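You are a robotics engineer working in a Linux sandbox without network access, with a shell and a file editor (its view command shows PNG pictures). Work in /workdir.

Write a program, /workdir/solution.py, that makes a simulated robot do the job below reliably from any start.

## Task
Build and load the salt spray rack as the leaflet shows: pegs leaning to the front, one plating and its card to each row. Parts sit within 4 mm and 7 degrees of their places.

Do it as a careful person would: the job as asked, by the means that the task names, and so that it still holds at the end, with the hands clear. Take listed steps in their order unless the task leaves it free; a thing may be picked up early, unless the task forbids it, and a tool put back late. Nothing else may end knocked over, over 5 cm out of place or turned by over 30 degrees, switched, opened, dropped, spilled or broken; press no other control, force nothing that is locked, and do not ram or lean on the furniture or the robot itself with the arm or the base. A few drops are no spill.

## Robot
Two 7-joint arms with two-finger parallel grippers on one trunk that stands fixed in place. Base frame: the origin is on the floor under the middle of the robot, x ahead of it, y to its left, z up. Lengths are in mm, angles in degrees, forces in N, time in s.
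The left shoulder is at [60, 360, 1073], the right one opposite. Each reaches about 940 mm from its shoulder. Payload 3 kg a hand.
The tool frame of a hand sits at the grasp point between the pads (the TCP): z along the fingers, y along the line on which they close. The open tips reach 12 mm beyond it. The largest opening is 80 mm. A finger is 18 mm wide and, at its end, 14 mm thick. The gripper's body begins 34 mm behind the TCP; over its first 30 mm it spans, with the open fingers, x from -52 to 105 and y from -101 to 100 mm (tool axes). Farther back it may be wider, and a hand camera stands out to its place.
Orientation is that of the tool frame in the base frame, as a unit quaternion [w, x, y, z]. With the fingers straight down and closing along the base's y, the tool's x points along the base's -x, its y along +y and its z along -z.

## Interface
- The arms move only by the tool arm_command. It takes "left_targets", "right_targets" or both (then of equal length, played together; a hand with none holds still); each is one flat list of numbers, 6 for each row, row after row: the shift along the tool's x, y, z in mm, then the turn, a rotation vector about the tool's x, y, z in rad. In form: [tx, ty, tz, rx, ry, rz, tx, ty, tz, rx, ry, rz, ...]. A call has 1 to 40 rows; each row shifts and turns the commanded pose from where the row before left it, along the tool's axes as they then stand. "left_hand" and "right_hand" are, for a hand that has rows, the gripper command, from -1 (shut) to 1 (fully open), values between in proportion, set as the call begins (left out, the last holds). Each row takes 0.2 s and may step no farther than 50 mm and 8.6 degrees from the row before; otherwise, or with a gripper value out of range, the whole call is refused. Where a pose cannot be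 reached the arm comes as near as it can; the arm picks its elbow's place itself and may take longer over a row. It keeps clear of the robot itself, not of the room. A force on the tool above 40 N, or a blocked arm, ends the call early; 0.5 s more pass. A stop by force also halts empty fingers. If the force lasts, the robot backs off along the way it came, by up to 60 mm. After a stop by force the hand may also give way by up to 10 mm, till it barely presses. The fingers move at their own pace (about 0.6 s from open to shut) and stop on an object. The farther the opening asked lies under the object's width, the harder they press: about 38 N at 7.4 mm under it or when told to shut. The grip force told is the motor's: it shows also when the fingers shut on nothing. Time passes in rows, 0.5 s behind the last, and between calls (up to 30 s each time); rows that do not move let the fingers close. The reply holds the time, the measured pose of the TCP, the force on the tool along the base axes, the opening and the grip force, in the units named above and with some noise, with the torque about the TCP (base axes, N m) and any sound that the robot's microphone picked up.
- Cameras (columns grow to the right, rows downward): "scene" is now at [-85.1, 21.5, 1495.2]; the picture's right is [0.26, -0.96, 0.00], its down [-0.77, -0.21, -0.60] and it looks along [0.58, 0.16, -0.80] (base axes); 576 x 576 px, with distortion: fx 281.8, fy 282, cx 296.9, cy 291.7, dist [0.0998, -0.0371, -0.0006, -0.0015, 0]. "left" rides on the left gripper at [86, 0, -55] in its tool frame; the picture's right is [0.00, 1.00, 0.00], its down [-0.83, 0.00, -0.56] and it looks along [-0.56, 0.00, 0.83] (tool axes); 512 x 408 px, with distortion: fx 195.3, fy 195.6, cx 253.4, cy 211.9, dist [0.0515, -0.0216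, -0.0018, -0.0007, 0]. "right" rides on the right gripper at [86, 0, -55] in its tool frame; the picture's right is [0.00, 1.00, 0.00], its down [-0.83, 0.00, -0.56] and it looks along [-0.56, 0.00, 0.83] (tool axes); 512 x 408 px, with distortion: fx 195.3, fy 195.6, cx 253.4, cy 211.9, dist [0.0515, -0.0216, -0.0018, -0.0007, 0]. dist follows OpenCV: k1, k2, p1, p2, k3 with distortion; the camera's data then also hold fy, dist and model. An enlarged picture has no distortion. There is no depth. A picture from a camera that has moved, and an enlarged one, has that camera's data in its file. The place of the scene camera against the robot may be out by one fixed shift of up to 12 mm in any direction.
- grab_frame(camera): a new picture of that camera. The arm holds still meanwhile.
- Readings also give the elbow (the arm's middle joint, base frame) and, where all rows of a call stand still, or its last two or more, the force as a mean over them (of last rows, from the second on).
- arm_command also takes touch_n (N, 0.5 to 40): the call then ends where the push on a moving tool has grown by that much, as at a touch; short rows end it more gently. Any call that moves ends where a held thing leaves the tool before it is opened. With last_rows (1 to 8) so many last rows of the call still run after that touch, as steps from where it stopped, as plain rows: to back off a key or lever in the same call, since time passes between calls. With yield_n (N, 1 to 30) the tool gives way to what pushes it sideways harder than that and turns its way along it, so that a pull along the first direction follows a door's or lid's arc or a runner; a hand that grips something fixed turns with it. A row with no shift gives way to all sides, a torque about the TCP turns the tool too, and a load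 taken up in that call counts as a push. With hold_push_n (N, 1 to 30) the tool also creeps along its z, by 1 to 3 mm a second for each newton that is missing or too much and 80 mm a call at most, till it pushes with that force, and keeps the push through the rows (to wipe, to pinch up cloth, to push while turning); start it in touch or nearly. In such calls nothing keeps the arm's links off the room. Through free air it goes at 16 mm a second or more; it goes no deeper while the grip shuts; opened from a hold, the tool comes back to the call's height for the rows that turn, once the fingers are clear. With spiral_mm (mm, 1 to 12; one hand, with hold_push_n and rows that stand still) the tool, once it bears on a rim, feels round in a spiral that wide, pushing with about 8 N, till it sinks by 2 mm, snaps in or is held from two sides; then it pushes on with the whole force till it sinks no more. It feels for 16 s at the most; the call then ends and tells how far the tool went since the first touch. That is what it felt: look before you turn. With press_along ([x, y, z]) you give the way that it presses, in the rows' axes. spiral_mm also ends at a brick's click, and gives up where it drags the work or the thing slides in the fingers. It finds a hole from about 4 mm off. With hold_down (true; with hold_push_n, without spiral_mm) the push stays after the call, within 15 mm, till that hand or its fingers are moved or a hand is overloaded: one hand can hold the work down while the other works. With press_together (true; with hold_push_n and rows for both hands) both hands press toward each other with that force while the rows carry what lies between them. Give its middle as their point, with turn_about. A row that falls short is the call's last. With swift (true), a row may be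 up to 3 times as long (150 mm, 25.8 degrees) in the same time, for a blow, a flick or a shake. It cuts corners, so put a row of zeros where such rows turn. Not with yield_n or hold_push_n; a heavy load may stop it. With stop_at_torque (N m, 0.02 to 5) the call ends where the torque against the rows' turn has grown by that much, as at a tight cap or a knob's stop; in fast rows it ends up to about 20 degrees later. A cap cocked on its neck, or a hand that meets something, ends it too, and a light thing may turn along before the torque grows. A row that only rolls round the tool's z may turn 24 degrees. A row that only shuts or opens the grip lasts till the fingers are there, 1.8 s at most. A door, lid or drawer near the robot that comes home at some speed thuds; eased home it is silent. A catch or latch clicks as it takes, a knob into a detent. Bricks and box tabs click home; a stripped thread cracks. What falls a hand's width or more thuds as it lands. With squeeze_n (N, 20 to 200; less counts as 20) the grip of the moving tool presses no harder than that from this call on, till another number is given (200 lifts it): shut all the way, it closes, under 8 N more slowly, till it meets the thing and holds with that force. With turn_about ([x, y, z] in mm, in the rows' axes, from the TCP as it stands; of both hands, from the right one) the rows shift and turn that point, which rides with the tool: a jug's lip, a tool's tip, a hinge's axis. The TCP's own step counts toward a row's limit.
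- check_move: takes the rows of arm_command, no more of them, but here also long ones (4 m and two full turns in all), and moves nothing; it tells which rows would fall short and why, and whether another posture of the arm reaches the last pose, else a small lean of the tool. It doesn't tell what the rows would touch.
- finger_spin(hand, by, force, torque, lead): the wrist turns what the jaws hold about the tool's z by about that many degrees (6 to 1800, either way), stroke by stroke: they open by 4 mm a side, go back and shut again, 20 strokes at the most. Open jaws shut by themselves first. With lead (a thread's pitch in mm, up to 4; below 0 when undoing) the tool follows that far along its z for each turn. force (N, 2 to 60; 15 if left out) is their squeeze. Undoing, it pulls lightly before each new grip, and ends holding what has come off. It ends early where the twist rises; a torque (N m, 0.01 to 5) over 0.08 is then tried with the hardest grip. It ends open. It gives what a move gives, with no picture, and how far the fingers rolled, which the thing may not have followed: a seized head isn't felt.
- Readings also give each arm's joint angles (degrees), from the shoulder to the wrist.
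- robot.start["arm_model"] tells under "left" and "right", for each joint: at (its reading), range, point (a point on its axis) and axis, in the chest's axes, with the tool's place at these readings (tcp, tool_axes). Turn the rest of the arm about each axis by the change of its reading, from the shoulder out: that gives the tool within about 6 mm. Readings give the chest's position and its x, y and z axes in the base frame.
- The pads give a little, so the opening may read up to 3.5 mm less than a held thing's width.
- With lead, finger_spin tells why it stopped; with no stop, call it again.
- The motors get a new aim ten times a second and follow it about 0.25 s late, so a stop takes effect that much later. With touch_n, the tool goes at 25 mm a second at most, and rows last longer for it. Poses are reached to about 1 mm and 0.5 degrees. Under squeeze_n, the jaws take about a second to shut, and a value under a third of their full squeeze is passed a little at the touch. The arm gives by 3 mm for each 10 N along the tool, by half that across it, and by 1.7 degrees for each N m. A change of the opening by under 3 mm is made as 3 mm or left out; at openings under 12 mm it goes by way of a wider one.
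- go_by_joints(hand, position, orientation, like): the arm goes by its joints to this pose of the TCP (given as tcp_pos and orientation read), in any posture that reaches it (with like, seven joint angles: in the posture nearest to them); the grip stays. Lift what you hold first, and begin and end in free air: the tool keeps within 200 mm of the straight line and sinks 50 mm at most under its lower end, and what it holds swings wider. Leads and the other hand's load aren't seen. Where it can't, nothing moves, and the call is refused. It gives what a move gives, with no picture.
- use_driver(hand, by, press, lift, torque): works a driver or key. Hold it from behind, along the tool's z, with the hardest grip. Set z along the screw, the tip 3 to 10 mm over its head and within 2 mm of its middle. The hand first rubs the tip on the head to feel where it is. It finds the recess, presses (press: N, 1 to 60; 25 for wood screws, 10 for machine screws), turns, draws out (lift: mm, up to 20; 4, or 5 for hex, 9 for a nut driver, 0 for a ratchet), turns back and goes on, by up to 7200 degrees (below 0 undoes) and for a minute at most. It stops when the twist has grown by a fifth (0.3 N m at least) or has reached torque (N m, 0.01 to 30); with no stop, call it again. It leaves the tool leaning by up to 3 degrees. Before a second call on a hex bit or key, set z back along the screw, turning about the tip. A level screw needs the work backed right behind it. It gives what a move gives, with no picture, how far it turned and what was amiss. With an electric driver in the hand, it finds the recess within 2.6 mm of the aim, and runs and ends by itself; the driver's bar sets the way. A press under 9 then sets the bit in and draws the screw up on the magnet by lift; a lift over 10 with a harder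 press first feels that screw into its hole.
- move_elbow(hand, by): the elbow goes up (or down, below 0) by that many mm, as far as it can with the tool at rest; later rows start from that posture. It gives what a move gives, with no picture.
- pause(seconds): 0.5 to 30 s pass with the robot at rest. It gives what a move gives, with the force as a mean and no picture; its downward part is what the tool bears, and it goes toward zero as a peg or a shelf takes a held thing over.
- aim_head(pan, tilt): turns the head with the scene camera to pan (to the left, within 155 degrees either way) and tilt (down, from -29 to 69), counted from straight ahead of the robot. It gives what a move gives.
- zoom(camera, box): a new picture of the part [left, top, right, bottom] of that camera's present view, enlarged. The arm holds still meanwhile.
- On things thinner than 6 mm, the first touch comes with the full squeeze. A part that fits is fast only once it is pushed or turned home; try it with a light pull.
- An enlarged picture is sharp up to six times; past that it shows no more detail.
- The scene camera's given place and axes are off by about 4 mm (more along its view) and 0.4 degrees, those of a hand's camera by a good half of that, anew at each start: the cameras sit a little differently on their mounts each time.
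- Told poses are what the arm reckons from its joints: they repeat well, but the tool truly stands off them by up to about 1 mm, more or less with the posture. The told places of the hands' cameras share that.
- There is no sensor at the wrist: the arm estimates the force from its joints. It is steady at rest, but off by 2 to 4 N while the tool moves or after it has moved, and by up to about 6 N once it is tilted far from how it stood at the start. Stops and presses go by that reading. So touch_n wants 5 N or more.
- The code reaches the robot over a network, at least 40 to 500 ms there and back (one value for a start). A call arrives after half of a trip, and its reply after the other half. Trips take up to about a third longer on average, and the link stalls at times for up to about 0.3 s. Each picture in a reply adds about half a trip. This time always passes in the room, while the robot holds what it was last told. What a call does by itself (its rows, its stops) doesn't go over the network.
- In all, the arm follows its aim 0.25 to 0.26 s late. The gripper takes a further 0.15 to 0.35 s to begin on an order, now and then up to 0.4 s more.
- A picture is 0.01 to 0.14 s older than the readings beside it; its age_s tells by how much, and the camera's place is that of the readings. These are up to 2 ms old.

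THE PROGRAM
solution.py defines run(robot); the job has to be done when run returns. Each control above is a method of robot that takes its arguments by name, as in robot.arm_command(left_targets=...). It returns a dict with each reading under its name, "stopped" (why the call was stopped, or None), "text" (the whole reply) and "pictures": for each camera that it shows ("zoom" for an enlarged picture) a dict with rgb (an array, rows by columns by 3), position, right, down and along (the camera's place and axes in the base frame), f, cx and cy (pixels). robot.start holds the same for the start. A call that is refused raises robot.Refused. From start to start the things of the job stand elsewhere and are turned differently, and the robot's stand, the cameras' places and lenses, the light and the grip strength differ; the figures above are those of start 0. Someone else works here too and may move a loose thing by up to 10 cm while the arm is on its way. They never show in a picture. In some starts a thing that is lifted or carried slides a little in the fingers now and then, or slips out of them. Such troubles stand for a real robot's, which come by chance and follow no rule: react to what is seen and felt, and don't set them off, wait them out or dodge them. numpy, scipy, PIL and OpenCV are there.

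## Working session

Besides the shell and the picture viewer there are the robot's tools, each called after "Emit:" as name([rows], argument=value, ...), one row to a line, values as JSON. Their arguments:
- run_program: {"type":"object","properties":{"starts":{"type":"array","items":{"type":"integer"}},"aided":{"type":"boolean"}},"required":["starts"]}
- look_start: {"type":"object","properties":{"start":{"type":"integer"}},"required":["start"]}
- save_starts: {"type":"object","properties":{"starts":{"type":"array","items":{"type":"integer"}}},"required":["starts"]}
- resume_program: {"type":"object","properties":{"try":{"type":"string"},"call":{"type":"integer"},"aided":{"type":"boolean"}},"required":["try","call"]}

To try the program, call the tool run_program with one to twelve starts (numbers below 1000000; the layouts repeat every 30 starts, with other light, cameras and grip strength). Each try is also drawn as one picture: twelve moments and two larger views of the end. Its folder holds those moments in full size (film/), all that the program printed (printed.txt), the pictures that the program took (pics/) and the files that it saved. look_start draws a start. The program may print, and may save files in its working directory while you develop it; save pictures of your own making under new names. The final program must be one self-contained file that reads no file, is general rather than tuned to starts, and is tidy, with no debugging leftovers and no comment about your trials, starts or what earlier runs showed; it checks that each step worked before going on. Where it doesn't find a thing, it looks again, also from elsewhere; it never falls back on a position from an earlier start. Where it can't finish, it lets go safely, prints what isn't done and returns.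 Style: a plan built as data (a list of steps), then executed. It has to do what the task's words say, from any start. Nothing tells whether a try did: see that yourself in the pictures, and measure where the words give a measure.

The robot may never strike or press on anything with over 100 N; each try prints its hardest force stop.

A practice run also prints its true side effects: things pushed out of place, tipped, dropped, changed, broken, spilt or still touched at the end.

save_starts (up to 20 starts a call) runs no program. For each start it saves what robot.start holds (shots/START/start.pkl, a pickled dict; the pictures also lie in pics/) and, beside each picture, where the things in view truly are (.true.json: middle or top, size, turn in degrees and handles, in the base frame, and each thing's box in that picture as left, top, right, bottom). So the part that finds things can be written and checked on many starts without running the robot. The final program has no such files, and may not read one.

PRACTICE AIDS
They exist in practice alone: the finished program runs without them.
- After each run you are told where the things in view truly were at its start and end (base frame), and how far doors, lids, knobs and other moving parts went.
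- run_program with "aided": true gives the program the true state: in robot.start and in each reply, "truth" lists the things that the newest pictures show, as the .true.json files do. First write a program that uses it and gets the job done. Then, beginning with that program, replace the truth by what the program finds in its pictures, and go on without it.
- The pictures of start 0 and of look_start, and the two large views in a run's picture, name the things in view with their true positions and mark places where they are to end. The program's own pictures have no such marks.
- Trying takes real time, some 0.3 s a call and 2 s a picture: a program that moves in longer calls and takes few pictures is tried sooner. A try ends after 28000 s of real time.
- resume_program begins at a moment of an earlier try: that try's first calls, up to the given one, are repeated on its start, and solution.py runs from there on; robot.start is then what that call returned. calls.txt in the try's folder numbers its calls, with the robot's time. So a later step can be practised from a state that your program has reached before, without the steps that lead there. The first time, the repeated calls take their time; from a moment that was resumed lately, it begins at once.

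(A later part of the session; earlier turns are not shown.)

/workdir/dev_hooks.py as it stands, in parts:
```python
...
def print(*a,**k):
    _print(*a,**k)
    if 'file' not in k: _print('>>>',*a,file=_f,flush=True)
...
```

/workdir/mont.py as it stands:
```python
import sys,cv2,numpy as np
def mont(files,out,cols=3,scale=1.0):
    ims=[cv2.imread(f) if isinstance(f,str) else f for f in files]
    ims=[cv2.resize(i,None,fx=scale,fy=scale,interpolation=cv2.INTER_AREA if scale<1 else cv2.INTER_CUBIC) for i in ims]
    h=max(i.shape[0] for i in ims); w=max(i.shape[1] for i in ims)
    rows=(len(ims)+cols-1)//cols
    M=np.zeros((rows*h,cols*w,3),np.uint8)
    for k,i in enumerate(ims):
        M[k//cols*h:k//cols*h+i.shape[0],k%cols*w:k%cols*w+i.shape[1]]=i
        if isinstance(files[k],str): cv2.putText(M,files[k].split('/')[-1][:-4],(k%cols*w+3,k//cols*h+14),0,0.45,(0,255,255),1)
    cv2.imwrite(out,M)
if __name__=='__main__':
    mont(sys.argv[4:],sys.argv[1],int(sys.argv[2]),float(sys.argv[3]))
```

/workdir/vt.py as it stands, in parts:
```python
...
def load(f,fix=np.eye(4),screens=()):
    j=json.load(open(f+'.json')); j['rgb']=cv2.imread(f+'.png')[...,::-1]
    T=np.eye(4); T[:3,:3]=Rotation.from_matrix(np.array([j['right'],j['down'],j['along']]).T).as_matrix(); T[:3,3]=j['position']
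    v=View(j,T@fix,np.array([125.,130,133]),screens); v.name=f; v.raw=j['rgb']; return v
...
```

View /tmp/m.png

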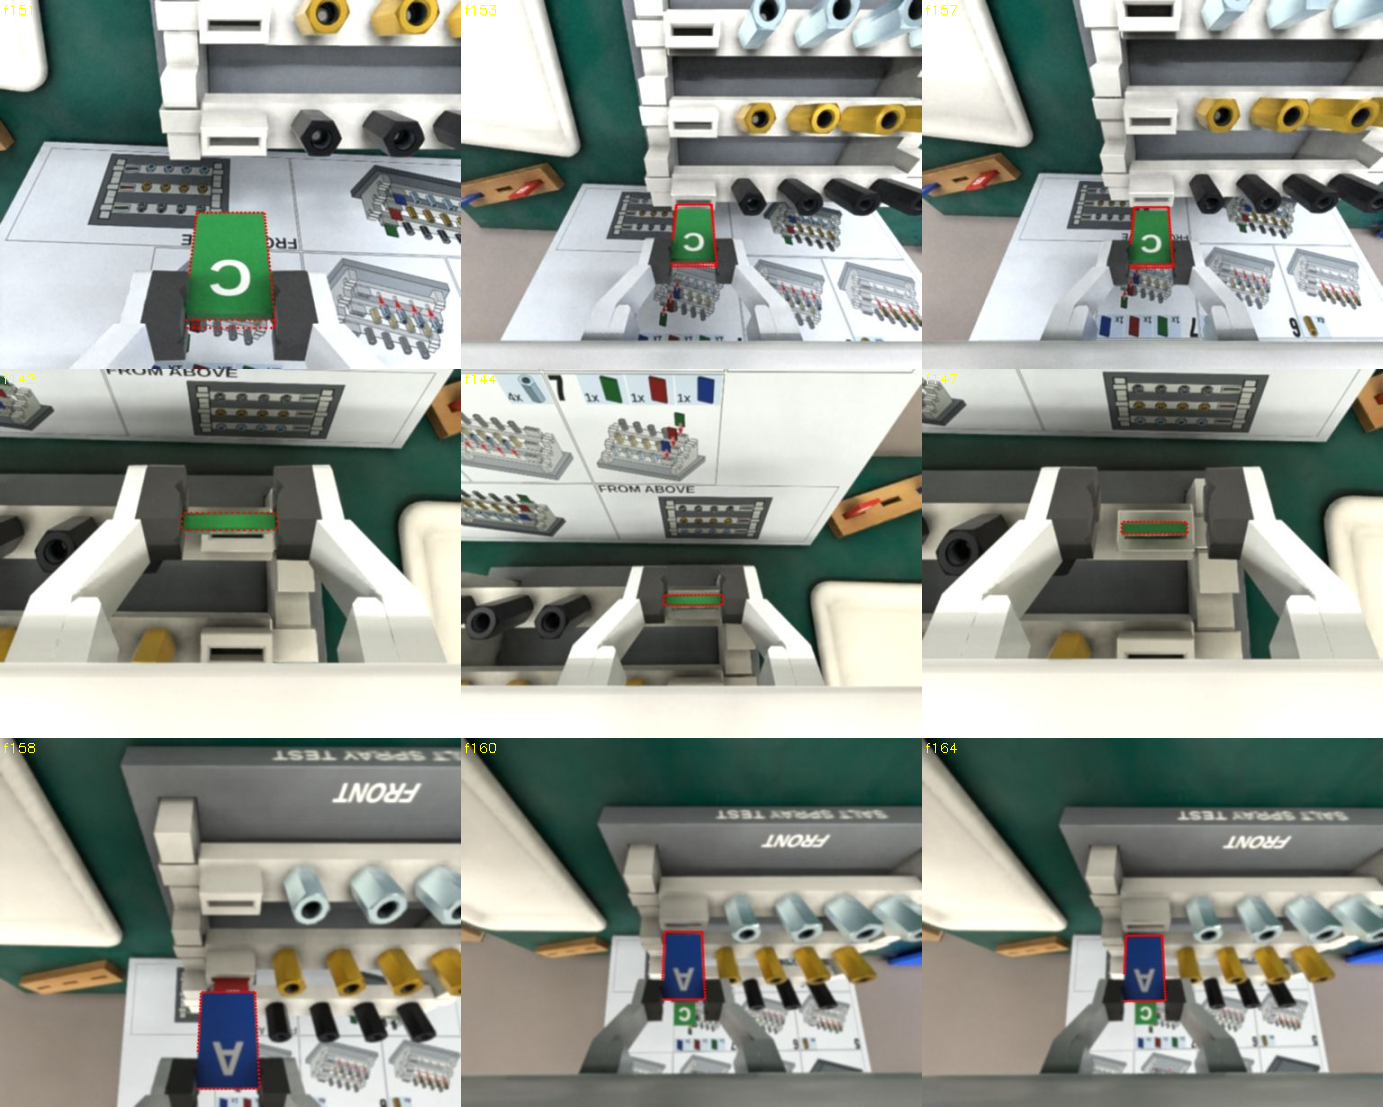

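```bash
cd /workdir && grep -n -B3 -A4 "not where" runs/012_start1/log.txt | cut -c1-200; grep "detect end" runs/012_start1/log.txt | cut -c1-200; echo; grep -h "s l " runs/012_start1/log.txt | sed -E 's/err.*q \[/q [/' | cut -c1-130 | tail -32; python3 - <<'E'
import pickle,numpy as np
s=pickle.load(open('/workdir/shots/0/start.pkl','rb'))
m=s['arm_model']
for k in m:
    print(k, m[k] if k not in('left','right') else '')
    if k in('left','right'):
        for kk,v in m[k].items(): print('  ',kk,v)
E
```

```text
36-76s l take/travel/go 14 [444.5 179.8 868.9] err [ 0.1 -1.1 -1.2 -0.  -0.3 -0. ] w 25.2 0.0 F [0.0, -0.9, -1.0] q [10, 2, 14, 152, -1, 25, -68] 
37-  fit#4 sight end [ 1.2  2.3 -0.3 -0.1  0.2 -0.1] sup 0.34 f 347
38-colour white 0.23
39:>>> right end: the part is not where it was seen
40-77s l run/run/go 3 [445.2 179.4 928.2] err [-0.3  0.7  0.7  0.   0.  -0. ] w 25.2 0.0 F [-1.0, 1.0, 0.2] q [11, -7, 15, 151, 3, 36, -71] 
41-78s l overlook/travel/go 4 [ 444.7  179.2 1016.1] err [-0.5  0.2 -0.9  0.1  0.2 -0.1] w 79.9 0.1 F [0.2, -1.7, 0.3] q [11, -17, 14, 146, 5, 52, -69] 
42-  detect end white 1 ['0.80[463.4 165.9 750.8  -4.   -0.   -0.1]'] 8.6s
43-  detect card green 1 [] 0.0s
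--
64-109s l take/travel/go 14 [445.  355.2 866.7] err [ 0.7 -0.1  1.1 -0.1 -0.3  0. ] w 23.8 0.1 F [0.3, 1.0, 1.1] q [-6, -3, 6, 159, 1, 23, -86] 
65-  fit#13 sight end [-2.4  1.1 -0.1 -0.  -0.  -0.6] sup 0.15 f 344
66-colour white 0.07
67:>>> left end: the part is not where it was seen
68-110s l run/run/go 3 [444.9 354.3 926.6] err [-0.9 -0.2  0.1 -0.1  0.1  0. ] w 23.8 0.1 F [-1.2, -0.4, -0.1] q [-5, -14, 6, 158, 3, 35, -87] 
69-111s l overlook/travel/go 4 [ 445.2  355.6 1015.7] err [ 0.5  0.2 -0.5 -0.2  0.   0. ] w 79.6 0.0 F [-0.4, 0.3, 0.0] q [-4, -25, 4, 153, 2, 52, -91] 
70-  detect end white 1 ['0.86[464.4 341.3 751.    4.7  -0.   -0.1]'] 8.6s
71-  detect card green 1 [] 0.0s
  detect end white 4 ['0.90[446.7 339.6 749.8   4.7  -0.3   0.1]', '0.89[444.8 164.8 749.6  -4.   -0.3   0.1]'] 53.4s
  detect end white 1 ['0.80[463.4 165.9 750.8  -4.   -0.   -0.1]'] 8.6s
  detect end white 1 ['0.86[464.4 341.3 751.    4.7  -0.   -0.1]'] 8.6s

125s l carry_out/take/feel 15 [464.2 355.6 803.6] q [-4, 12, 4, 154, -4, 14, -82] 
126s l carry_out/take/grip 1 [464.2 355.6 803.7] q [-4, 12, 4, 154, -4, 14, -82] 
128s l carry_out/take/go 3 [464.  355.9 867.9] q [-5, 0, 5, 156, 0, 25, -84] 
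131s l insert/travel/go 14 [605.  391.4 879.4] q [-14, 17, 11, 128, -5, 35, -175] 
134s l carry_out/insert/feel 10 [607.3 389.9 834.2] q [-14, 23, 10, 128, -8, 30, -174] 
137s l carry_out/insert/feel 9 [605.9 390.3 813.9] q [-13, 26, 9, 127, -8, 28, -173] 
138s l carry_out/insert/grip 1 [605.9 390.5 812.9] q [-13, 26, 9, 127, -8, 28, -173] 
139s l carry_out/insert/go 3 [605.8 390.5 862.6] q [-15, 19, 11, 128, -6, 34, -174] 
146s l take/travel/go 27 [545.2 611.4 829.6] q [-6, 25, -20, 128, 16, 30, -42] 
150s l carry_out/take/feel 15 [541.5 613.7 765.6] q [-11, 33, -15, 126, 21, 23, -46] 
151s l carry_out/take/grip 1 [541.5 613.7 765.5] q [-11, 33, -15, 126, 21, 23, -46] 
152s l carry_out/take/go 3 [541.3 613.6 830.4] q [-8, 24, -19, 128, 16, 30, -43] 
157s l insert/travel/go 18 [549.9 269.8 867.2] q [12, 12, -1, 138, 1, 30, -75] 
160s l carry_out/insert/feel 10 [550.4 269.5 823.8] q [15, 18, -4, 137, 3, 24, -78] 
162s l carry_out/insert/feel 9 [551.2 269.8 804.2] q [13, 22, -2, 137, 5, 22, -79] 
164s l carry_out/insert/grip 1 [550.9 269.6 803.9] q [13, 22, -2, 137, 5, 22, -80] 
165s l carry_out/insert/go 3 [551.  268.4 851.8] q [14, 14, -4, 137, 2, 29, -77] 
170s l take/travel/go 16 [575.1 519.4 832.1] q [8, 29, -24, 118, 11, 51, -19] 
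173s l carry_out/take/feel 14 [571.1 518.3 766.8] q [5, 37, -21, 117, 14, 44, -22] 
175s l carry_out/take/grip 1 [571.1 518.2 766.9] q [5, 37, -21, 117, 14, 44, -22] 
176s l carry_out/take/go 3 [570.6 518.  832.1] q [7, 28, -24, 119, 10, 50, -19] 
180s l insert/travel/go 19 [597.6 302.3 889. ] q [22, 17, -13, 126, -16, 42, -63] 
183s l carry_out/insert/feel 10 [599.8 299.4 844.5] q [21, 22, -12, 126, -16, 37, -63] 
186s l carry_out/insert/feel 9 [599.4 300.3 826.6] q [21, 25, -12, 126, -15, 35, -63] 
187s l carry_out/insert/grip 1 [598.8 300.1 824.6] q [21, 25, -12, 125, -16, 35, -62] 
189s l carry_out/insert/go 3 [598.9 300.1 875.1] q [21, 19, -12, 126, -16, 41, -64] 
190s l run/run/go 3 [598.5 300.3 935.1] q [21, 12, -12, 125, -16, 49, -65] 
192s l overlook/travel/go 3 [598.8 316.2 994.6] q [20, 5, -12, 124, -17, 54, -71] 
193s l run/run/go 3 [ 598.7  316.2 1054.4] q [20, 1, -11, 120, -17, 62, -73] 
194s l overlook/travel/go 3 [598.6 333.3 994.8] q [19, 5, -12, 125, -17, 53, -73] 
196s l run/run/go 3 [ 598.5  332.9 1054.8] q [19, 0, -12, 121, -17, 62, -74] 
197s l overlook/travel/go 3 [598.6 350.1 994.6] q [17, 5, -12, 125, -18, 53, -74] 
left 
   at [9.83, 7.58, 4.82, 117.02, -0.84, 55.37, 15.07]
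   range [[-164.0, 164.0], [-99.0, 99.0], [-164.0, 164.0], [6.0, 174.0], [-164.0, 164.0], [-33.0, 179.0], [-209.0, 119.0]]
   point [[60.0, 360.0, 0.0], [60.0, 360.0, 0.0], [101.1, 352.9, 313.2], [180.2, 332.1, 302.4], [531.0, 238.9, 152.4], [531.0, 238.9, 152.4], [616.1, 216.1, 45.5]]
   axis [[0.0, 0.0, -1.0], [0.1708, 0.9853, 0.0], [-0.13, 0.0225, -0.9913], [0.2523, 0.9676, -0.0111], [-0.7952, 0.2138, 0.5675], [0.2604, 0.9655, 0.001], [-0.0012, -0.0007, 1.0]]
   slides [False, False, False, False, False, False, False]
   tcp [616.2, 216.2, -54.5]
   tool_axes [[-1.0, 0.0003, -0.0012], [0.0003, 1.0, 0.0007], [0.0012, 0.0007, -1.0]]
right 
   at [-2.78, -3.09, 0.35, 127.25, 0.02, 55.84, -2.46]
   range [[-164.0, 164.0], [-99.0, 99.0], [-164.0, 164.0], [6.0, 174.0], [-164.0, 164.0], [-33.0, 179.0], [-209.0, 119.0]]
   point [[60.0, -360.0, 0.0], [60.0, -360.0, 0.0], [43.0, -359.2, 315.5], [125.3, -362.7, 320.0], [489.0, -378.2, 172.6], [489.0, -378.2, 172.6], [577.0, -381.9, 65.6]]
   axis [[0.0, 0.0, 1.0], [0.0486, 0.9988, 0.0], [-0.0538, 0.0026, 0.9985], [0.0424, 0.9991, -0.0003], [0.8267, -0.0353, -0.5615], [0.0426, 0.9991, -0.0001], [0.0, -0.0001, -1.0]]
   slides [False, False, False, False, False, False, False]
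   tcp [577.0, -381.9, -34.4]
   tool_axes [[-1.0, -0.0003, 0.0], [-0.0003, 1.0, -0.0001], [0.0, -0.0001, -1.0]]
```

```bash
cd /workdir && head -34 runs/012_start1/log.txt | sed -E 's/err.*q \[/q [/' | cut -c1-210; grep -h "s [lr] " runs/012_start3/log.txt | sed -E 's/err.*q \[/q [/' | cut -c1-130 | tail -32; grep -h check_move runs/012_start3/log.txt | cut -c1-200 | tail -8
```

```text
1s l survey/back_away/go 4 [ 470.2  272.4 1110.1] q [6, -24, 6, 138, 2, 66, 10] 
4s l run/survey/go 13 [ 329.9  700.7 1130.2] q [-22, -25, -26, 133, -11, 70, -2] 
6s r survey/back_away/go 6 [ 468.7 -255.7 1109.6] q [7, -24, 6, 137, 3, 66, 12] 
10s r run/survey/go 13 [ 330.8 -699.9 1129.8] q [-21, -25, -26, 133, -11, 70, -2] 
  detect base grey 1 ['0.78[624.  290.2 753.1 -85.5   0.1  -0.1]'] 0.3s
  fit#1 survey base [ 2.6 -3.3  2.3  0.   0.1  0.1] sup 0.63 f 1240
  detect leaflet paper 1 ['0.85[732.  242.4 751.  -87.4   0.3  -0.1]'] 0.6s
11s r survey/calibrate/grip 1 [ 330.8 -699.8 1130.1] q [-22, -25, -26, 133, -11, 70, -2] 
  fit#2 calibrate pads [-0.   0.2 -0.5 -0.   0.   0.1] sup 0.95 f 623
17s r overlook/travel/go 25 [517.7 182.7 940.5] q [33, 38, 21, 86, -15, 59, 13] 
18s l survey/calibrate/grip 1 [ 329.9  700.2 1130.6] q [-22, -25, -26, 133, -11, 70, -2] 
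  fit#3 calibrate pads [ 0.5  0.6 -0.1 -0.   0.   0.1] sup 0.97 f 616
24s r park/travel/go 25 [ 326.7 -699.3 1132.3] q [-22, -25, -26, 133, -11, 70, -2] 
25s r park/travel/go 2 [ 330.1 -699.8 1130. ] q [-22, -25, -26, 133, -11, 70, -2] 
28s l overlook/travel/go 14 [ 621.8  287.1 1027.4] q [0, 6, 8, 118, 0, 56, 53] 
  detect base grey 1 ['0.84[598.7 284.2 749.9 -85.4   0.   -0. ]'] 0.4s
  detect leaflet paper 1 ['0.85[710.  239.2 750.9 -87.4   0.4  -0.1]'] 0.6s
33s l park/travel/go 14 [ 330.3  700.2 1129.8] q [-23, -25, -25, 133, -11, 70, -2] 
  detect stand wood 4 ['0.83[ 756.   -69.6  750.1 -105.6    0.1    0.1]'] 1.2s
  detect end white 4 ['0.90[446.7 339.6 749.8   4.7  -0.3   0.1]', '0.89[444.8 164.8 749.6  -4.   -0.3   0.1]'] 53.4s
  detect bar white 4 ['0.83[535.9 612.1 750.3  -3.5  -0.1   0.1]', '0.82[595.  520.3 750.3   4.2  -0.2   0.1]', '0.80[541.2 470.  750.1  -0.7  -0.1   0.1]'] 7.6s
  detect nut black 4 ['0.77[514.9 -66.6 752.8  31.6  -0.1  -0. ]', '0.76[465.7 -64.3 752.8  30.   -0.   -0. ]', '0.75[ 612.8 -119.7  752.7   38.1   -0.    -0. ]', '0.74[617.8 -24.2 752.8  21.1  -0.   -0. ]'] 2.
  detect nut gold 4 ['0.74[ 513.1 -114.6  753.    35.6   -0.1    0. ]', '0.69[566.1 -69.4 753.   38.7  -0.    0. ]', '0.68[615.9 -71.9 753.2  39.9  -0.    0. ]', '0.67[ 563.6 -117.2  752.8   39.3   -0.     0. ]
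  detect nut silver 4 ['0.73[ 463.1 -112.3  753.    27.3   -0.     0. ]', '0.72[468.  -16.4 752.9  27.4  -0.    0. ]', '0.69[568.1 -21.8 753.   23.    0.    0. ]', '0.67[518.3 -18.9 753.   30.6  -0.    0. ]'] 2
  detect card green 4 [] 0.9s
  detect card red 4 ['0.67[ 769.7  -21.6  754.8 -104.2    0.     0. ]'] 1.2s
  detect card blue 4 ['0.67[ 745.5 -118.6  755.  -107.2    0.    -0. ]'] 1.1s
65s l overlook/travel/go 8 [ 588.8  682.9 1095.5] q [-15, 12, -18, 100, 4, 69, 11] 
  detect card green 1 [] 0.1s
67s l overlook/travel/go 7 [ 588.7  454.6 1097.1] q [-2, -3, -8, 118, 0, 65, 35] 
  detect card green 1 [] 0.1s
69s l overlook/travel/go 7 [ 587.8  228.2 1096.7] q [9, -2, 5, 117, 0, 64, 59] 
  detect card green 1 [] 0.1s
72s l overlook/travel/go 8 [ 582.    17.2 1095.2] q [19, 13, 16, 99, -4, 69, 36] 
116s l carry_out/take/feel 14 [541.4 370.6 765.7] q [37, 32, -31, 136, 44, 23, -36] 
117s l carry_out/take/grip 1 [541.4 370.7 765.8] q [37, 32, -31, 136, 45, 23, -36] 
118s l carry_out/take/go 3 [540.8 370.7 830.4] q [46, 22, -44, 139, 33, 28, -28] 
123s l insert/travel/go 19 [497.4  96.1 869.7] q [68, 16, -35, 135, 18, 33, -74] 
126s l carry_out/insert/feel 10 [496.7  97.  823.4] q [65, 23, -31, 134, 26, 28, -80] 
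129s l carry_out/insert/feel 9 [496.7  96.3 803.9] q [63, 26, -28, 133, 29, 26, -82] 
130s l carry_out/insert/grip 1 [496.6  96.5 802.4] q [63, 26, -28, 133, 29, 26, -82] 
131s l carry_out/insert/go 3 [496.   96.7 852.5] q [67, 19, -34, 135, 20, 31, -76] 
136s l take/travel/go 15 [523.  447.2 830.3] q [46, 25, -51, 140, 40, 30, -45] 
140s l carry_out/take/feel 15 [522.  445.7 766. ] q [36, 34, -38, 137, 54, 26, -54] 
141s l carry_out/take/grip 1 [522.1 445.6 766. ] q [36, 34, -38, 137, 54, 26, -54] 
142s l carry_out/take/go 3 [522.1 445.6 830.6] q [45, 24, -51, 141, 40, 30, -45] 
146s l insert/travel/go 16 [544.9  94.3 888.7] q [67, 21, -38, 126, 20, 39, -78] 
149s l carry_out/insert/feel 11 [546.6  94.8 842.7] q [64, 27, -34, 125, 26, 35, -82] 
152s l carry_out/insert/feel 9 [546.4  93.6 824. ] q [62, 29, -32, 125, 29, 33, -84] 
153s l carry_out/insert/grip 1 [546.5  93.9 822.8] q [62, 30, -32, 125, 29, 33, -84] 
154s l carry_out/insert/go 3 [546.8  94.2 872.5] q [65, 23, -36, 126, 22, 37, -79] 
159s l take/travel/go 17 [484.4 299.8 831.7] q [50, 14, -29, 153, 62, 2, -42] 
162s l carry_out/take/feel 13 [483.7 299.5 767.2] q [38, 28, -16, 140, 106, 2, -84] 
163s l carry_out/take/grip 1 [483.5 299.6 767.2] q [38, 28, -16, 140, 106, 2, -84] 
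164s l carry_out/take/go 3 [482.9 299.5 832.2] q [50, 14, -28, 153, 64, 2, -45] 
170s l insert/travel/go 17 [597.5 121.9 909.6] q [138, -40, -115, 121, -33, 41, -51] 
173s l carry_out/insert/feel 9 [598.3 121.8 865.2] q [143, -44, -121, 121, -38, 37, -49] 
175s l carry_out/insert/feel 9 [598.5 121.  845.5] q [145, -45, -124, 120, -40, 35, -48] 
177s l carry_out/insert/grip 1 [598.4 121.  845.5] q [145, -45, -124, 120, -40, 35, -48] 
178s l carry_out/insert/go 3 [598.3 120.5 893.6] q [140, -42, -117, 120, -36, 40, -49] 
182s l run/run/go 3 [598.4 119.6 953.7] q [134, -37, -109, 120, -30, 46, -52] 
183s l overlook/travel/go 4 [ 598.6  117.  1009.7] q [140, -28, -109, 112, -31, 61, -45] 
186s l run/run/go 3 [ 598.1  116.4 1069.2] q [137, -24, -104, 108, -25, 68, -48] 
188s l overlook/travel/go 3 [ 600.3  114.1 1008.1] q [141, -29, -110, 112, -31, 62, -45] 
191s l run/run/go 3 [ 599.3  114.7 1069. ] q [137, -25, -104, 108, -26, 68, -48] 
192s l overlook/travel/go 3 [ 601.8  111.  1008.2] q [143, -29, -111, 111, -31, 62, -45] 
  check_move left left hand would fall short: row 2, 3, 4, 5 (row 2: joint 1 at its end (1 is at the shoulder); short by 97.0 mm and 4.0 degrees; another posture of the arm reaches the last pose)
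  check_move left left hand would fall short: row 2, 3, 4, 5 (row 2: joint 1 at its end (1 is at the shoulder); short by 133.0 mm and 0.0 degrees; another posture of the arm reaches the last pose)
  check_move left left hand would fall short: row 2, 3, 4, 5 (row 2: joint 1 at its end (1 is at the shoulder); short by 97.0 mm and 15.0 degrees; another posture of the arm reaches the last pose)
  check_move left left hand would fall short: row 2, 3, 4, 5 (row 2: joint 1 at its end (1 is at the shoulder); short by 130.0 mm and 0.0 degrees; another posture of the arm reaches the last pose)
  check_move left left hand would fall short: row 2, 3, 4 (row 2: joint 1, 2 at its end (1 is at the shoulder); short by 36.0 mm and 2.0 degrees; another posture of the arm reaches the last pose)
  check_move left left hand would fall short: row 2, 3, 4, 5 (row 2: joint 1 at its end (1 is at the shoulder); short by 115.0 mm and 18.0 degrees; another posture of the arm reaches the last pose)
  check_move left left hand would fall short: row 2, 3, 4, 5 (row 2: joint 1 at its end (1 is at the shoulder); short by 97.0 mm and 22.0 degrees; another posture of the arm reaches the last pose)
  check_move left left hand would fall short: row 2, 3, 4, 5 (row 2: joint 1 at its end (1 is at the shoulder); short by 97.0 mm and 15.0 degrees; another posture of the arm reaches the last pose)
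```

```bash
cd /workdir && for s in 0 2; do grep -h "s l " runs/012_start$s/log.txt | grep "travel" | sed -E 's/err.*q \[/q [/; s/stopped.*//' | cut -c1-110 | awk 'NR>4'; echo; done | cut -d' ' -f1,3- | sed 's/travel\/go//' | head -120
```

```text
96s insert/ 14 [469.5  60.1 877.9] q [36, 12, 0, 136, 0, 32, -140] 
113s park/ 31 [ 328.7  698.5 1132.9] q [-30, -24, -18, 133, -8, 70, -5] 
149s take/ 12 [481.4 438.1 829.4] q [-9, 10, -2, 151, 1, 20, -3] 
161s insert/ 19 [397.9 148.9 869.2] q [22, -1, 10, 157, 1, 25, -55] 
175s take/ 15 [381.2 521.7 830. ] q [-13, 2, -14, 163, 0, 15, -27] 
188s insert/ 16 [446.9 150.4 887. ] q [22, 2, 7, 149, -1, 30, -56] 
203s take/ 19 [387.9 356.6 828.9] q [-3, -2, 3, 169, 0, 13, 2] 
214s overlook/ 5 [ 386.9  354.1 1014.2] q [1, -36, 0, 162, 0, 55, 1] 
220s take/ 6 [388.4 353.4 831.3] q [1, -2, 0, 169, 1, 14, 1] 
231s insert/ 16 [494.5 185.2 908.4] q [19, 2, 3, 143, -1, 34, -64] 
246s take/ 11 [482.9 -89.2 844.7] q [38, 30, 9, 112, -7, 38, -36] 
256s overlook/ 4 [ 483.3  -88.  1015.3] q [34, 15, 14, 108, -4, 58, -41] 
261s take/ 6 [487.3 -97.8 839.8] q [33, 33, 14, 110, -12, 39, -57] 
272s insert/ 14 [464.6 239.3 941. ] q [16, -13, 0, 160, -15, 19, -57] 
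287s take/ 11 [ 379.3 -127.6  844. ] q [37, 27, 20, 120, -16, 36, -24] 
296s insert/ 10 [468.3 201.9 941.1] q [15, -10, 7, 157, -14, 20, -52] 
311s take/ 11 [ 329.7 -123.9  845.3] q [35, 24, 25, 126, -18, 33, -15] 
321s overlook/ 4 [ 329.6 -123.9 1014.3] q [30, 5, 31, 122, -3, 54, -27] 
326s take/ 6 [ 321.4 -125.2  840.1] q [35, 25, 26, 126, -20, 33, -23] 
335s insert/ 10 [471.8 163.4 942.2] q [12, -8, 14, 153, -15, 22, -47] 
350s take/ 13 [ 473.4 -183.6  844.9] q [33, 42, 22, 95, -21, 47, -22] 
359s insert/ 10 [471.6 127.8 943. ] q [12, -5, 18, 149, -17, 24, -41] 
374s take/ 8 [ 478.9 -136.3  844.9] q [28, 37, 24, 104, -21, 43, -23] 
384s insert/ 14 [416.2 237.7 920.3] q [6, -17, 14, 168, -7, 15, -60] 
400s take/ 14 [ 428.6 -133.   844.6] q [24, 34, 30, 112, -26, 40, -27] 
410s insert/ 13 [419.8 199.7 923. ] q [5, -15, 22, 165, -6, 17, -54] 
425s take/ 11 [ 423.6 -180.8  845.4] q [24, 41, 35, 102, -31, 47, -14] 
435s overlook/ 4 [ 424.4 -179.2 1014.4] q [20, 26, 42, 99, -20, 62, -22] 
439s take/ 10 [ 374.7 -176.   845.6] q [35, 34, 26, 110, -22, 41, 42] 
449s insert/ 10 [419.6 162.7 921.6] q [8, -12, 22, 161, -12, 18, -44] 
462s take/ 10 [ 416.5 -183.6  840.1] q [26, 41, 34, 103, -31, 46, -16] 
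472s insert/ 9 [424.8 123.4 921.7] q [4, -8, 31, 157, -14, 19, -39] 
487s take/ 13 [384.  -80.7 845.4] q [18, 31, 35, 116, -16, 53, 31] 
491s overlook/ 4 [371.6 -66.6 994.8] q [12, 13, 43, 115, -6, 70, 14] 
495s take/ 6 [434.  -83.8 844.5] q [18, 36, 34, 108, -18, 57, 29] 
505s insert/ 13 [368.4 233.7 901.3] q [0, -19, 28, 167, 3, 32, -1] 
520s take/ 11 [332.7 -75.9 845. ] q [16, 30, 45, 123, -36, 55, -6] 
529s insert/ 9 [369.2 195.4 901. ] q [-2, -18, 38, 166, -21, 28, -30] 
543s take/ 9 [ 341.  -111.6  840.4] q [10, 33, 48, 125, -40, 39, -11] 
552s insert/ 8 [371.1 157.6 901.3] q [-3, -18, 44, 168, 7, 14, -52] 
567s take/ 10 [ 324.7 -171.4  844.3] q [13, 43, 53, 115, -48, 47, 2] 
577s insert/ 9 [373.2 118.2 902.8] q [-80, 21, 112, 158, -62, 32, 1] 
594s park/ 27 [ 329.1  699.  1131.7] q [-146, 64, 121, 129, -51, 95, 32] 

93s take/ 14 [362.8 295.3 868.4] q [25, -9, -3, 165, -46, 43, -36] 
103s insert/ 14 [513.8 285.2 877.4] q [11, 9, -10, 141, -125, 0, -52] 
117s take/ 26 [444.9 423.1 829.1] q [-20, 6, 10, 158, -4, 17, -8] 
128s insert/ 19 [450.2 169.3 867. ] q [6, 4, 20, 150, -2, 26, -61] 
141s take/ 17 [588.7 473.6 828.4] q [-12, 22, -1, 129, 1, 29, -14] 
152s insert/ 18 [501.2 170.6 889.7] q [10, 7, 13, 141, -3, 32, -64] 
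166s take/ 16 [567.8 556.4 828.7] q [-28, 23, 6, 128, -4, 29, -189] 
176s insert/ 16 [550.3 172.2 907.9] q [4, 11, 16, 132, -4, 38, -65] 
191s take/ 12 [437.1 -97.8 845.4] q [30, 29, 21, 118, -17, 37, -25] 
201s insert/ 15 [522.7 257.6 940.3] q [4, -4, 9, 151, -8, 19, -69] 
214s take/ 11 [387.2 -96.6 843.6] q [30, 25, 24, 124, -19, 34, -20] 
223s insert/ 10 [523.4 219.6 942.7] q [4, -3, 13, 149, -11, 20, -61] 
236s take/ 12 [537.5 -50.9 845.4] q [19, 34, 23, 109, -19, 40, -90] 
246s insert/ 14 [523.  184.3 942.2] q [5, -2, 16, 146, -16, 22, -54] 
259s take/ 13 [ 534.4 -145.7  843.2] q [30, 44, 20, 92, -20, 48, -22] 
268s insert/ 9 [525.2 144.1 941.9] q [6, 1, 19, 143, -17, 24, -49] 
282s take/ 11 [536.3 -98.6 843.7] q [24, 39, 22, 101, -20, 45, -28] 
292s insert/ 14 [472.9 258.4 920.6] q [0, -9, 14, 160, -8, 14, -68] 
306s take/ 13 [486.9 -97.5 844.5] q [22, 35, 26, 110, -23, 41, -20] 
316s insert/ 12 [474.2 218.  921.4] q [-2, -7, 22, 158, -10, 16, -60] 
328s take/ 11 [ 436.3 -145.2  846.4] q [22, 37, 33, 108, -28, 43, -15] 
338s insert/ 10 [473.6 182.3 922.4] q [-5, -6, 28, 155, -13, 17, -53] 
351s take/ 13 [ 484.9 -145.9  845. ] q [21, 42, 32, 100, -29, 47, -16] 
360s insert/ 9 [474.3 144.2 921.2] q [-6, -3, 33, 151, -19, 19, -44] 
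372s take/ 7 [437.2 -49.5 844.6] q [9, 28, 37, 124, -30, 36, -22] 
381s insert/ 12 [423.  255.3 903.6] q [-6, -14, 27, 169, 5, 10, -74] 
396s take/ 14 [486.8 -50.1 845.9] q [9, 32, 36, 117, -30, 39, -25] 
406s insert/ 11 [423.7 216.7 902.9] q [-7, -12, 32, 166, -1, 11, -62] 
419s take/ 8 [388.1 -49.1 845.6] q [-3, 30, 52, 130, -41, 37, -11] 
427s insert/ 7 [424.3 181.  902.4] q [-19, -12, 51, 163, 6, 12, -62] 
441s take/ 10 [ 385.  -144.5  845.8] q [-87, -34, 144, 115, 31, 40, -51] 
450s insert/ 9 [425.3 142.4 901.4] q [-34, -13, 71, 159, 11, 13, -61] 
463s take/ 18 [ 670.  -116.3  860.2] q [-96, -67, 126, 88, -25, 24, -78] 
472s insert/ 12 [552.1 107.  956.6] q [-68, -69, 91, 147, -39, -31, -75] 
485s take/ 12 [652.8 -71.  861.6] q [-88, -68, 119, 102, -19, 14, -81] 
495s insert/ 12 [502.5 103.4 936.3] q [-59, -66, 95, 155, -26, -28, -85] 
513s park/ 40 [ 329.6  699.6 1130.4] q [-45, -22, -6, 133, -2, 69, -10] 
```

```bash
cd /workdir && python3 mont.py /tmp/m.png 2 1.0 runs/012_start1/f001.jpg runs/012_start0/f001.jpg
```

```text
(no output)
```

View /tmp/m.png

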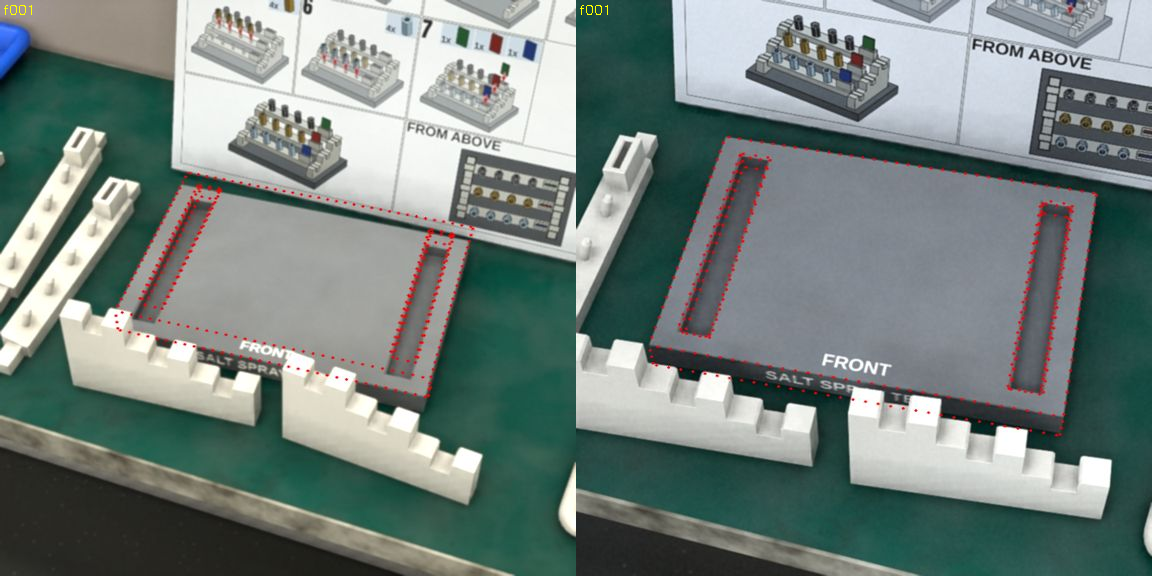

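```bash
cd /workdir && for s in 0 2; do echo start $s; grep -h "aim" runs/012_start$s/log.txt | awk 'NR%2==1' | sed -E 's/ +fit#//; s/aim //; s/sup //; s/ +/ /g' | paste - - | cut -c1-150; done; grep -h "^colour" runs/012_start*/log.txt | sort | awk '{a[$2]=a[$2]" "$3} END{for(k in a) print k, a[k]}'
```

```text
start 0
6 end [-0.1 -0.1 0.1 0. 0.1 -0.2] 0.91 f 184	8 end [-0. -0. 0. 0. -0. -0.] 0.99 f 184
14 end [ 0.1 -0.1 -0. -0. -0.4 0. ] 0.96 f 184	16 end [-0.1 -0. 0.6 -0. 0.7 0. ] 0.97 f 184
22 bar [ 0. -0.2 0.5 0.1 0. -0.2] 0.86 f 184	24 bar [-0. -0. -0.1 0.1 -0. 0. ] 0.93 f 184
30 bar [ 0. -0.3 5.4 -0.1 -0.7 -0.1] 0.87 f 184	32 bar [-0. -0. 0.1 -0.1 0. 0. ] 0.91 f 184
40 bar [-0. -0.2 0.1 -0. -0. -0. ] 0.86 f 184	42 bar [ 0.1 -0. -0. -0.1 -0.2 -0. ] 0.87 f 184
50 nut [-0.2 0. 0.2 -0. -0. -0. ] 0.86 f 373	52 nut [ 1.3 0. -2.6 -0. 2.4 0. ] 0.50 f 203
58 nut [-0.5 -0. 0.4 0. 0.1 0. ] 0.81 f 333	60 nut [-0.4 0. 0.3 -0. 0.3 0. ] 0.65 f 257
68 nut [-0.1 -0. -0.2 0. 0. 0. ] 0.83 f 329	70 nut [-0.5 -0. 0.4 -0. 0. 0. ] 0.67 f 250
76 nut [-0.6 -0. 0.6 0. 0.6 -0. ] 0.81 f 333	78 nut [-0.4 -0. 0.2 0. 0.4 -0. ] 0.62 f 258
84 nut [-0.6 -0. 1.8 0. 0. -0.1] 0.91 f 329	86 nut [-0.6 0. 0.5 -0. 0.7 -0. ] 0.89 f 258
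92 nut [-0.6 -0. 0.3 -0. 0.5 -0. ] 0.94 f 332	94 nut [-0.5 0. 0.3 -0. 0.5 0. ] 0.88 f 260
102 nut [-0.6 0. 0.4 0. 0.6 -0. ] 0.95 f 331	104 nut [-0.5 -0. 0.3 0. 0.7 -0. ] 0.88 f 249
110 nut [-0.4 0. 0.2 0. 0.3 -0. ] 0.94 f 326	112 nut [-0.5 -0. 0.3 0. 0.6 -0. ] 0.96 f 247
119 nut [-1.6 0. 1.4 0. 1. 0. ] 0.88 f 352	121 nut [-0.8 -0. 0.5 -0. 0.7 -0. ] 0.89 f 249
127 nut [-0.5 0. 0.3 0. 0.1 -0.1] 0.96 f 356	129 nut [-1.1 -0. 0.6 0. 1.1 -0. ] 0.91 f 253
135 nut [-0.1 -0. -0.1 -0. 0.1 -0. ] 0.90 f 328	137 nut [-0.3 -0. 0.2 -0. -0.1 -0. ] 0.91 f 246
143 nut [-0.7 0. 0.3 -0.1 0.4 -0. ] 0.90 f 332	145 nut [-0.3 -0. 0.2 -0. 0.2 -0. ] 0.91 f 253
151 card [-1.1 -0.1 -2.1 0.2 2.2 0. ] 0.94 f 385	153 card [ 0.1 -0.1 0.3 0. 6.2 0. ] 0.87 f 195
155 card [-1.2 -0. 0.5 0. 1.5 -0. ] 0.89 f 187	157 card [-1. -0. 0.7 0. -0. 0. ] 0.84 f 192
start 2
6 end [-0.2 -0.1 -0.1 -0. 0.2 -0. ] 0.96 f 184	8 end [-0. -0. -0.1 0.1 -0.1 -0. ] 1.00 f 184
14 end [-0.1 -0.1 0.2 0. -0.1 0. ] 0.94 f 235	16 end [ 0.1 -0. -0. -0. -0. 0. ] 0.97 f 184
22 bar [-0. -0.1 0.4 0. 0.2 0.2] 0.91 f 184	24 bar [ 0. -0.1 -0.1 -0. -0.1 0. ] 0.90 f 184
30 bar [-0. -0.1 0.4 0. 0.2 0. ] 0.89 f 184	32 bar [ 0. -0. -0.1 0. -0.1 0. ] 0.89 f 184
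38 bar [ 0.2 -0.1 0.2 -0.1 0.2 -0. ] 0.94 f 184	40 bar [-0. -0.1 0.1 -0.1 0. 0. ] 0.91 f 184
46 nut [-0.6 -0. 0.1 -0.1 0. -0. ] 0.85 f 349	48 nut [-0.3 -0. 0.2 0. 0.3 -0. ] 0.73 f 286
54 nut [-0.5 -0.1 0.3 0. -0. 0. ] 0.84 f 353	56 nut [-0.6 -0. 0.3 0. 0.8 -0. ] 0.73 f 286
62 nut [-0.6 -0. 0.5 -0. 0.6 -0. ] 0.93 f 398	64 nut [-0.3 -0.1 0.3 0. 0.2 -0. ] 0.73 f 259
70 nut [-0.7 0. 0.5 -0. 0.4 -0. ] 0.84 f 352	72 nut [-0.3 -0.1 0.2 -0. 0.7 -0. ] 0.75 f 287
78 nut [-0.7 -0. 0.4 -0.1 0.5 -0. ] 0.95 f 353	80 nut [-0.7 -0. 0.5 0. 0.6 -0. ] 0.85 f 286
86 nut [-0.8 -0. 0.5 -0. 0.5 -0. ] 0.90 f 351	88 nut [-1.1 -0. 0.6 0. 1.1 0. ] 0.85 f 286
94 nut [-0.8 0. 0.4 -0. 0.8 -0. ] 0.88 f 352	96 nut [-0.7 -0.1 0.5 0. 0.5 -0. ] 0.89 f 287
102 nut [-1.1 0. 0.7 -0. 1.1 -0. ] 0.92 f 353	104 nut [-0.3 -0.1 0.2 -0.1 0.4 -0. ] 0.91 f 285
110 nut [-0.9 0. 0.4 -0.1 0.6 -0. ] 0.92 f 351	112 nut [-0.4 -0. 0.3 -0. 0.1 -0. ] 0.86 f 287
118 nut [-0.7 0. 0.2 -0. 0.5 -0.1] 0.92 f 353	120 nut [-0.2 -0.1 0.2 -0. -0.1 -0. ] 0.86 f 285
126 nut [-0.7 -0. 0. -0. 0.8 -0. ] 0.90 f 352	128 nut [-0.3 0. 0.3 -0. -0.2 -0. ] 0.90 f 287
134 nut [-0.7 0.1 -0.6 -0.1 0.8 -0. ] 0.91 f 353	136 nut [-0.7 -0.1 0.4 -0. 0.7 -0. ] 0.90 f 285
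142 card [ 1.3 -0. -0.8 0.1 0. -0. ] 1.00 f 445	144 card [ 0.9 -0. -0.6 0. 0. -0. ] 1.00 f 269
150 card [ 0.9 -0. -0.3 -0. 0. 0. ] 1.00 f 444	152 card [ 0.6 -0. -0.4 0. -0. -0. ] 1.00 f 271
158 card [-0.7 -0.1 0.2 0.1 -0.8 -0.1] 1.00 f 274	160 card [ 1.5 -0.1 -0.5 0.1 4. -0. ] 0.91 f 184
162 card [-2.8 -0.1 0.8 0.1 -3.3 -0.1] 0.97 f 184	164 card [ 0.1 -0. -0.3 0.1 0.4 -0. ] 0.94 f 184
gold  0.81 0.82 0.82 0.82 0.83 0.83 0.83 0.83 0.84 0.88 0.88 0.88 0.89 0.89 0.89 0.89 0.95 0.97
red  0.0 0.0
white  0.0 0.0 0.07 0.23 0.47 0.5 0.55 0.55 0.6 0.64 0.69 0.7 0.7 0.76 0.77 0.77 0.77 0.78 0.79 0.81 0.82 0.83 0.84 0.84 0.86 0.86 0.87 0.88 0.88 0.88 0.89 0.9 0.91 0.91 0.91 0.92 0.92 0.94 0.94 0.94 0.95 0.96
silver  0.0 0.6 0.62 0.65 0.66 0.69 0.72 0.73 0.75 0.77 0.84 0.84 0.84 0.84 0.85 0.86 0.86
black  0.78 0.9 0.92 0.93 0.93 0.93 0.93 0.94 0.94 0.96 0.98 0.98 0.98 0.98 0.98 0.98 0.98 0.98 0.99 0.99
green  0.0 0.0 0.82 0.95
blue  0.78 0.9
```

```bash
cd /workdir && for k in "sight end" "sight bar" "sight nut" "sight card" "aim base" "aim bar" "inspect base" "inspect end" "inspect bar" "inspect nut" "inspect card"; do echo -n "$k: "; grep -h "$k" runs/012_start*/log.txt | sed -E 's/.*sup ([0-9.]+).*/\1/' | sort -n | head -12 | tr '\n' ' '; echo; done; sed -n 35,36p runs/012_start1/log.txt | cut -c1-200; grep -n "card green" runs/012_start1/log.txt | head; python3 mont.py /tmp/m.png 2 1.0 runs/012_start1/pics/02[4-5]_zoom.png runs/012_start0/f052.jpg runs/012_start0/f116.jpg; ls runs/012_start1/pics | head -40 | tr '\n' ' '
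```

```text
sight end: 0.15 0.34 0.94 0.95 0.95 0.96 0.96 0.97 0.97 0.97 0.97 0.98 
sight bar: 0.53 0.54 0.55 0.68 0.79 0.84 0.84 0.84 0.86 0.86 0.87 0.87 
sight nut: 0.00 0.78 0.79 0.79 0.80 0.81 0.82 0.83 0.84 0.85 0.86 0.87 
sight card: 0.84 0.92 0.95 1.00 1.00 1.00 1.00 1.00 
aim base: 0.78 0.78 0.82 0.84 0.85 0.85 0.86 0.88 0.89 0.89 0.89 0.89 
aim bar: 0.54 0.55 0.64 0.65 0.73 0.75 0.76 0.78 0.78 0.78 0.79 0.80 
inspect base: 0.78 0.80 0.83 0.83 0.86 0.86 0.86 0.87 0.88 0.88 0.88 0.89 
inspect end: 0.89 0.90 0.91 0.92 0.93 0.93 0.96 0.96 
inspect bar: 0.51 0.51 0.81 0.82 0.84 0.84 0.84 0.84 0.85 0.85 0.85 0.85 
inspect nut: 0.69 0.70 0.70 0.78 0.79 0.81 0.82 0.84 0.86 0.86 0.86 0.87 
inspect card: 0.97 1.00 
  detect card green 1 ['0.57[ 776.1  -69.2  755.  -105.1    0.    -0. ]'] 0.5s
76s l take/travel/go 14 [444.5 179.8 868.9] err [ 0.1 -1.1 -1.2 -0.  -0.3 -0. ] w 25.2 0.0 F [0.0, -0.9, -1.0] q [10, 2, 14, 152, -1, 25, -68] 
25:  detect card green 4 [] 0.9s
29:  detect card green 1 [] 0.1s
31:  detect card green 1 [] 0.1s
33:  detect card green 1 [] 0.1s
35:  detect card green 1 ['0.57[ 776.1  -69.2  755.  -105.1    0.    -0. ]'] 0.5s
43:  detect card green 1 [] 0.0s
71:  detect card green 1 [] 0.0s
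135:  detect card green 1 [] 0.1s
139:  detect card green 1 [] 0.0s
143:  detect card green 1 [] 0.0s
000_left.json 000_left.png 000_right.json 000_right.png 000_scene.json 000_scene.png 006_zoom.json 006_zoom.png 007_zoom.json 007_zoom.png 010_zoom.json 010_zoom.png 013_zoom.json 013_zoom.png 015_zoom.json 015_zoom.png 020_zoom.json 020_zoom.png 023_zoom.json 023_zoom.png 024_zoom.json 024_zoom.png 025_zoom.json 025_zoom.png 026_zoom.json 026_zoom.png 029_zoom.json 029_zoom.png 031_zoom.json 031_zoom.png 033_zoom.json 033_zoom.png 036_zoom.json 036_zoom.png 039_zoom.json 039_zoom.png 043_zoom.json 043_zoom.png 047_zoom.json 047_zoom.png 
```

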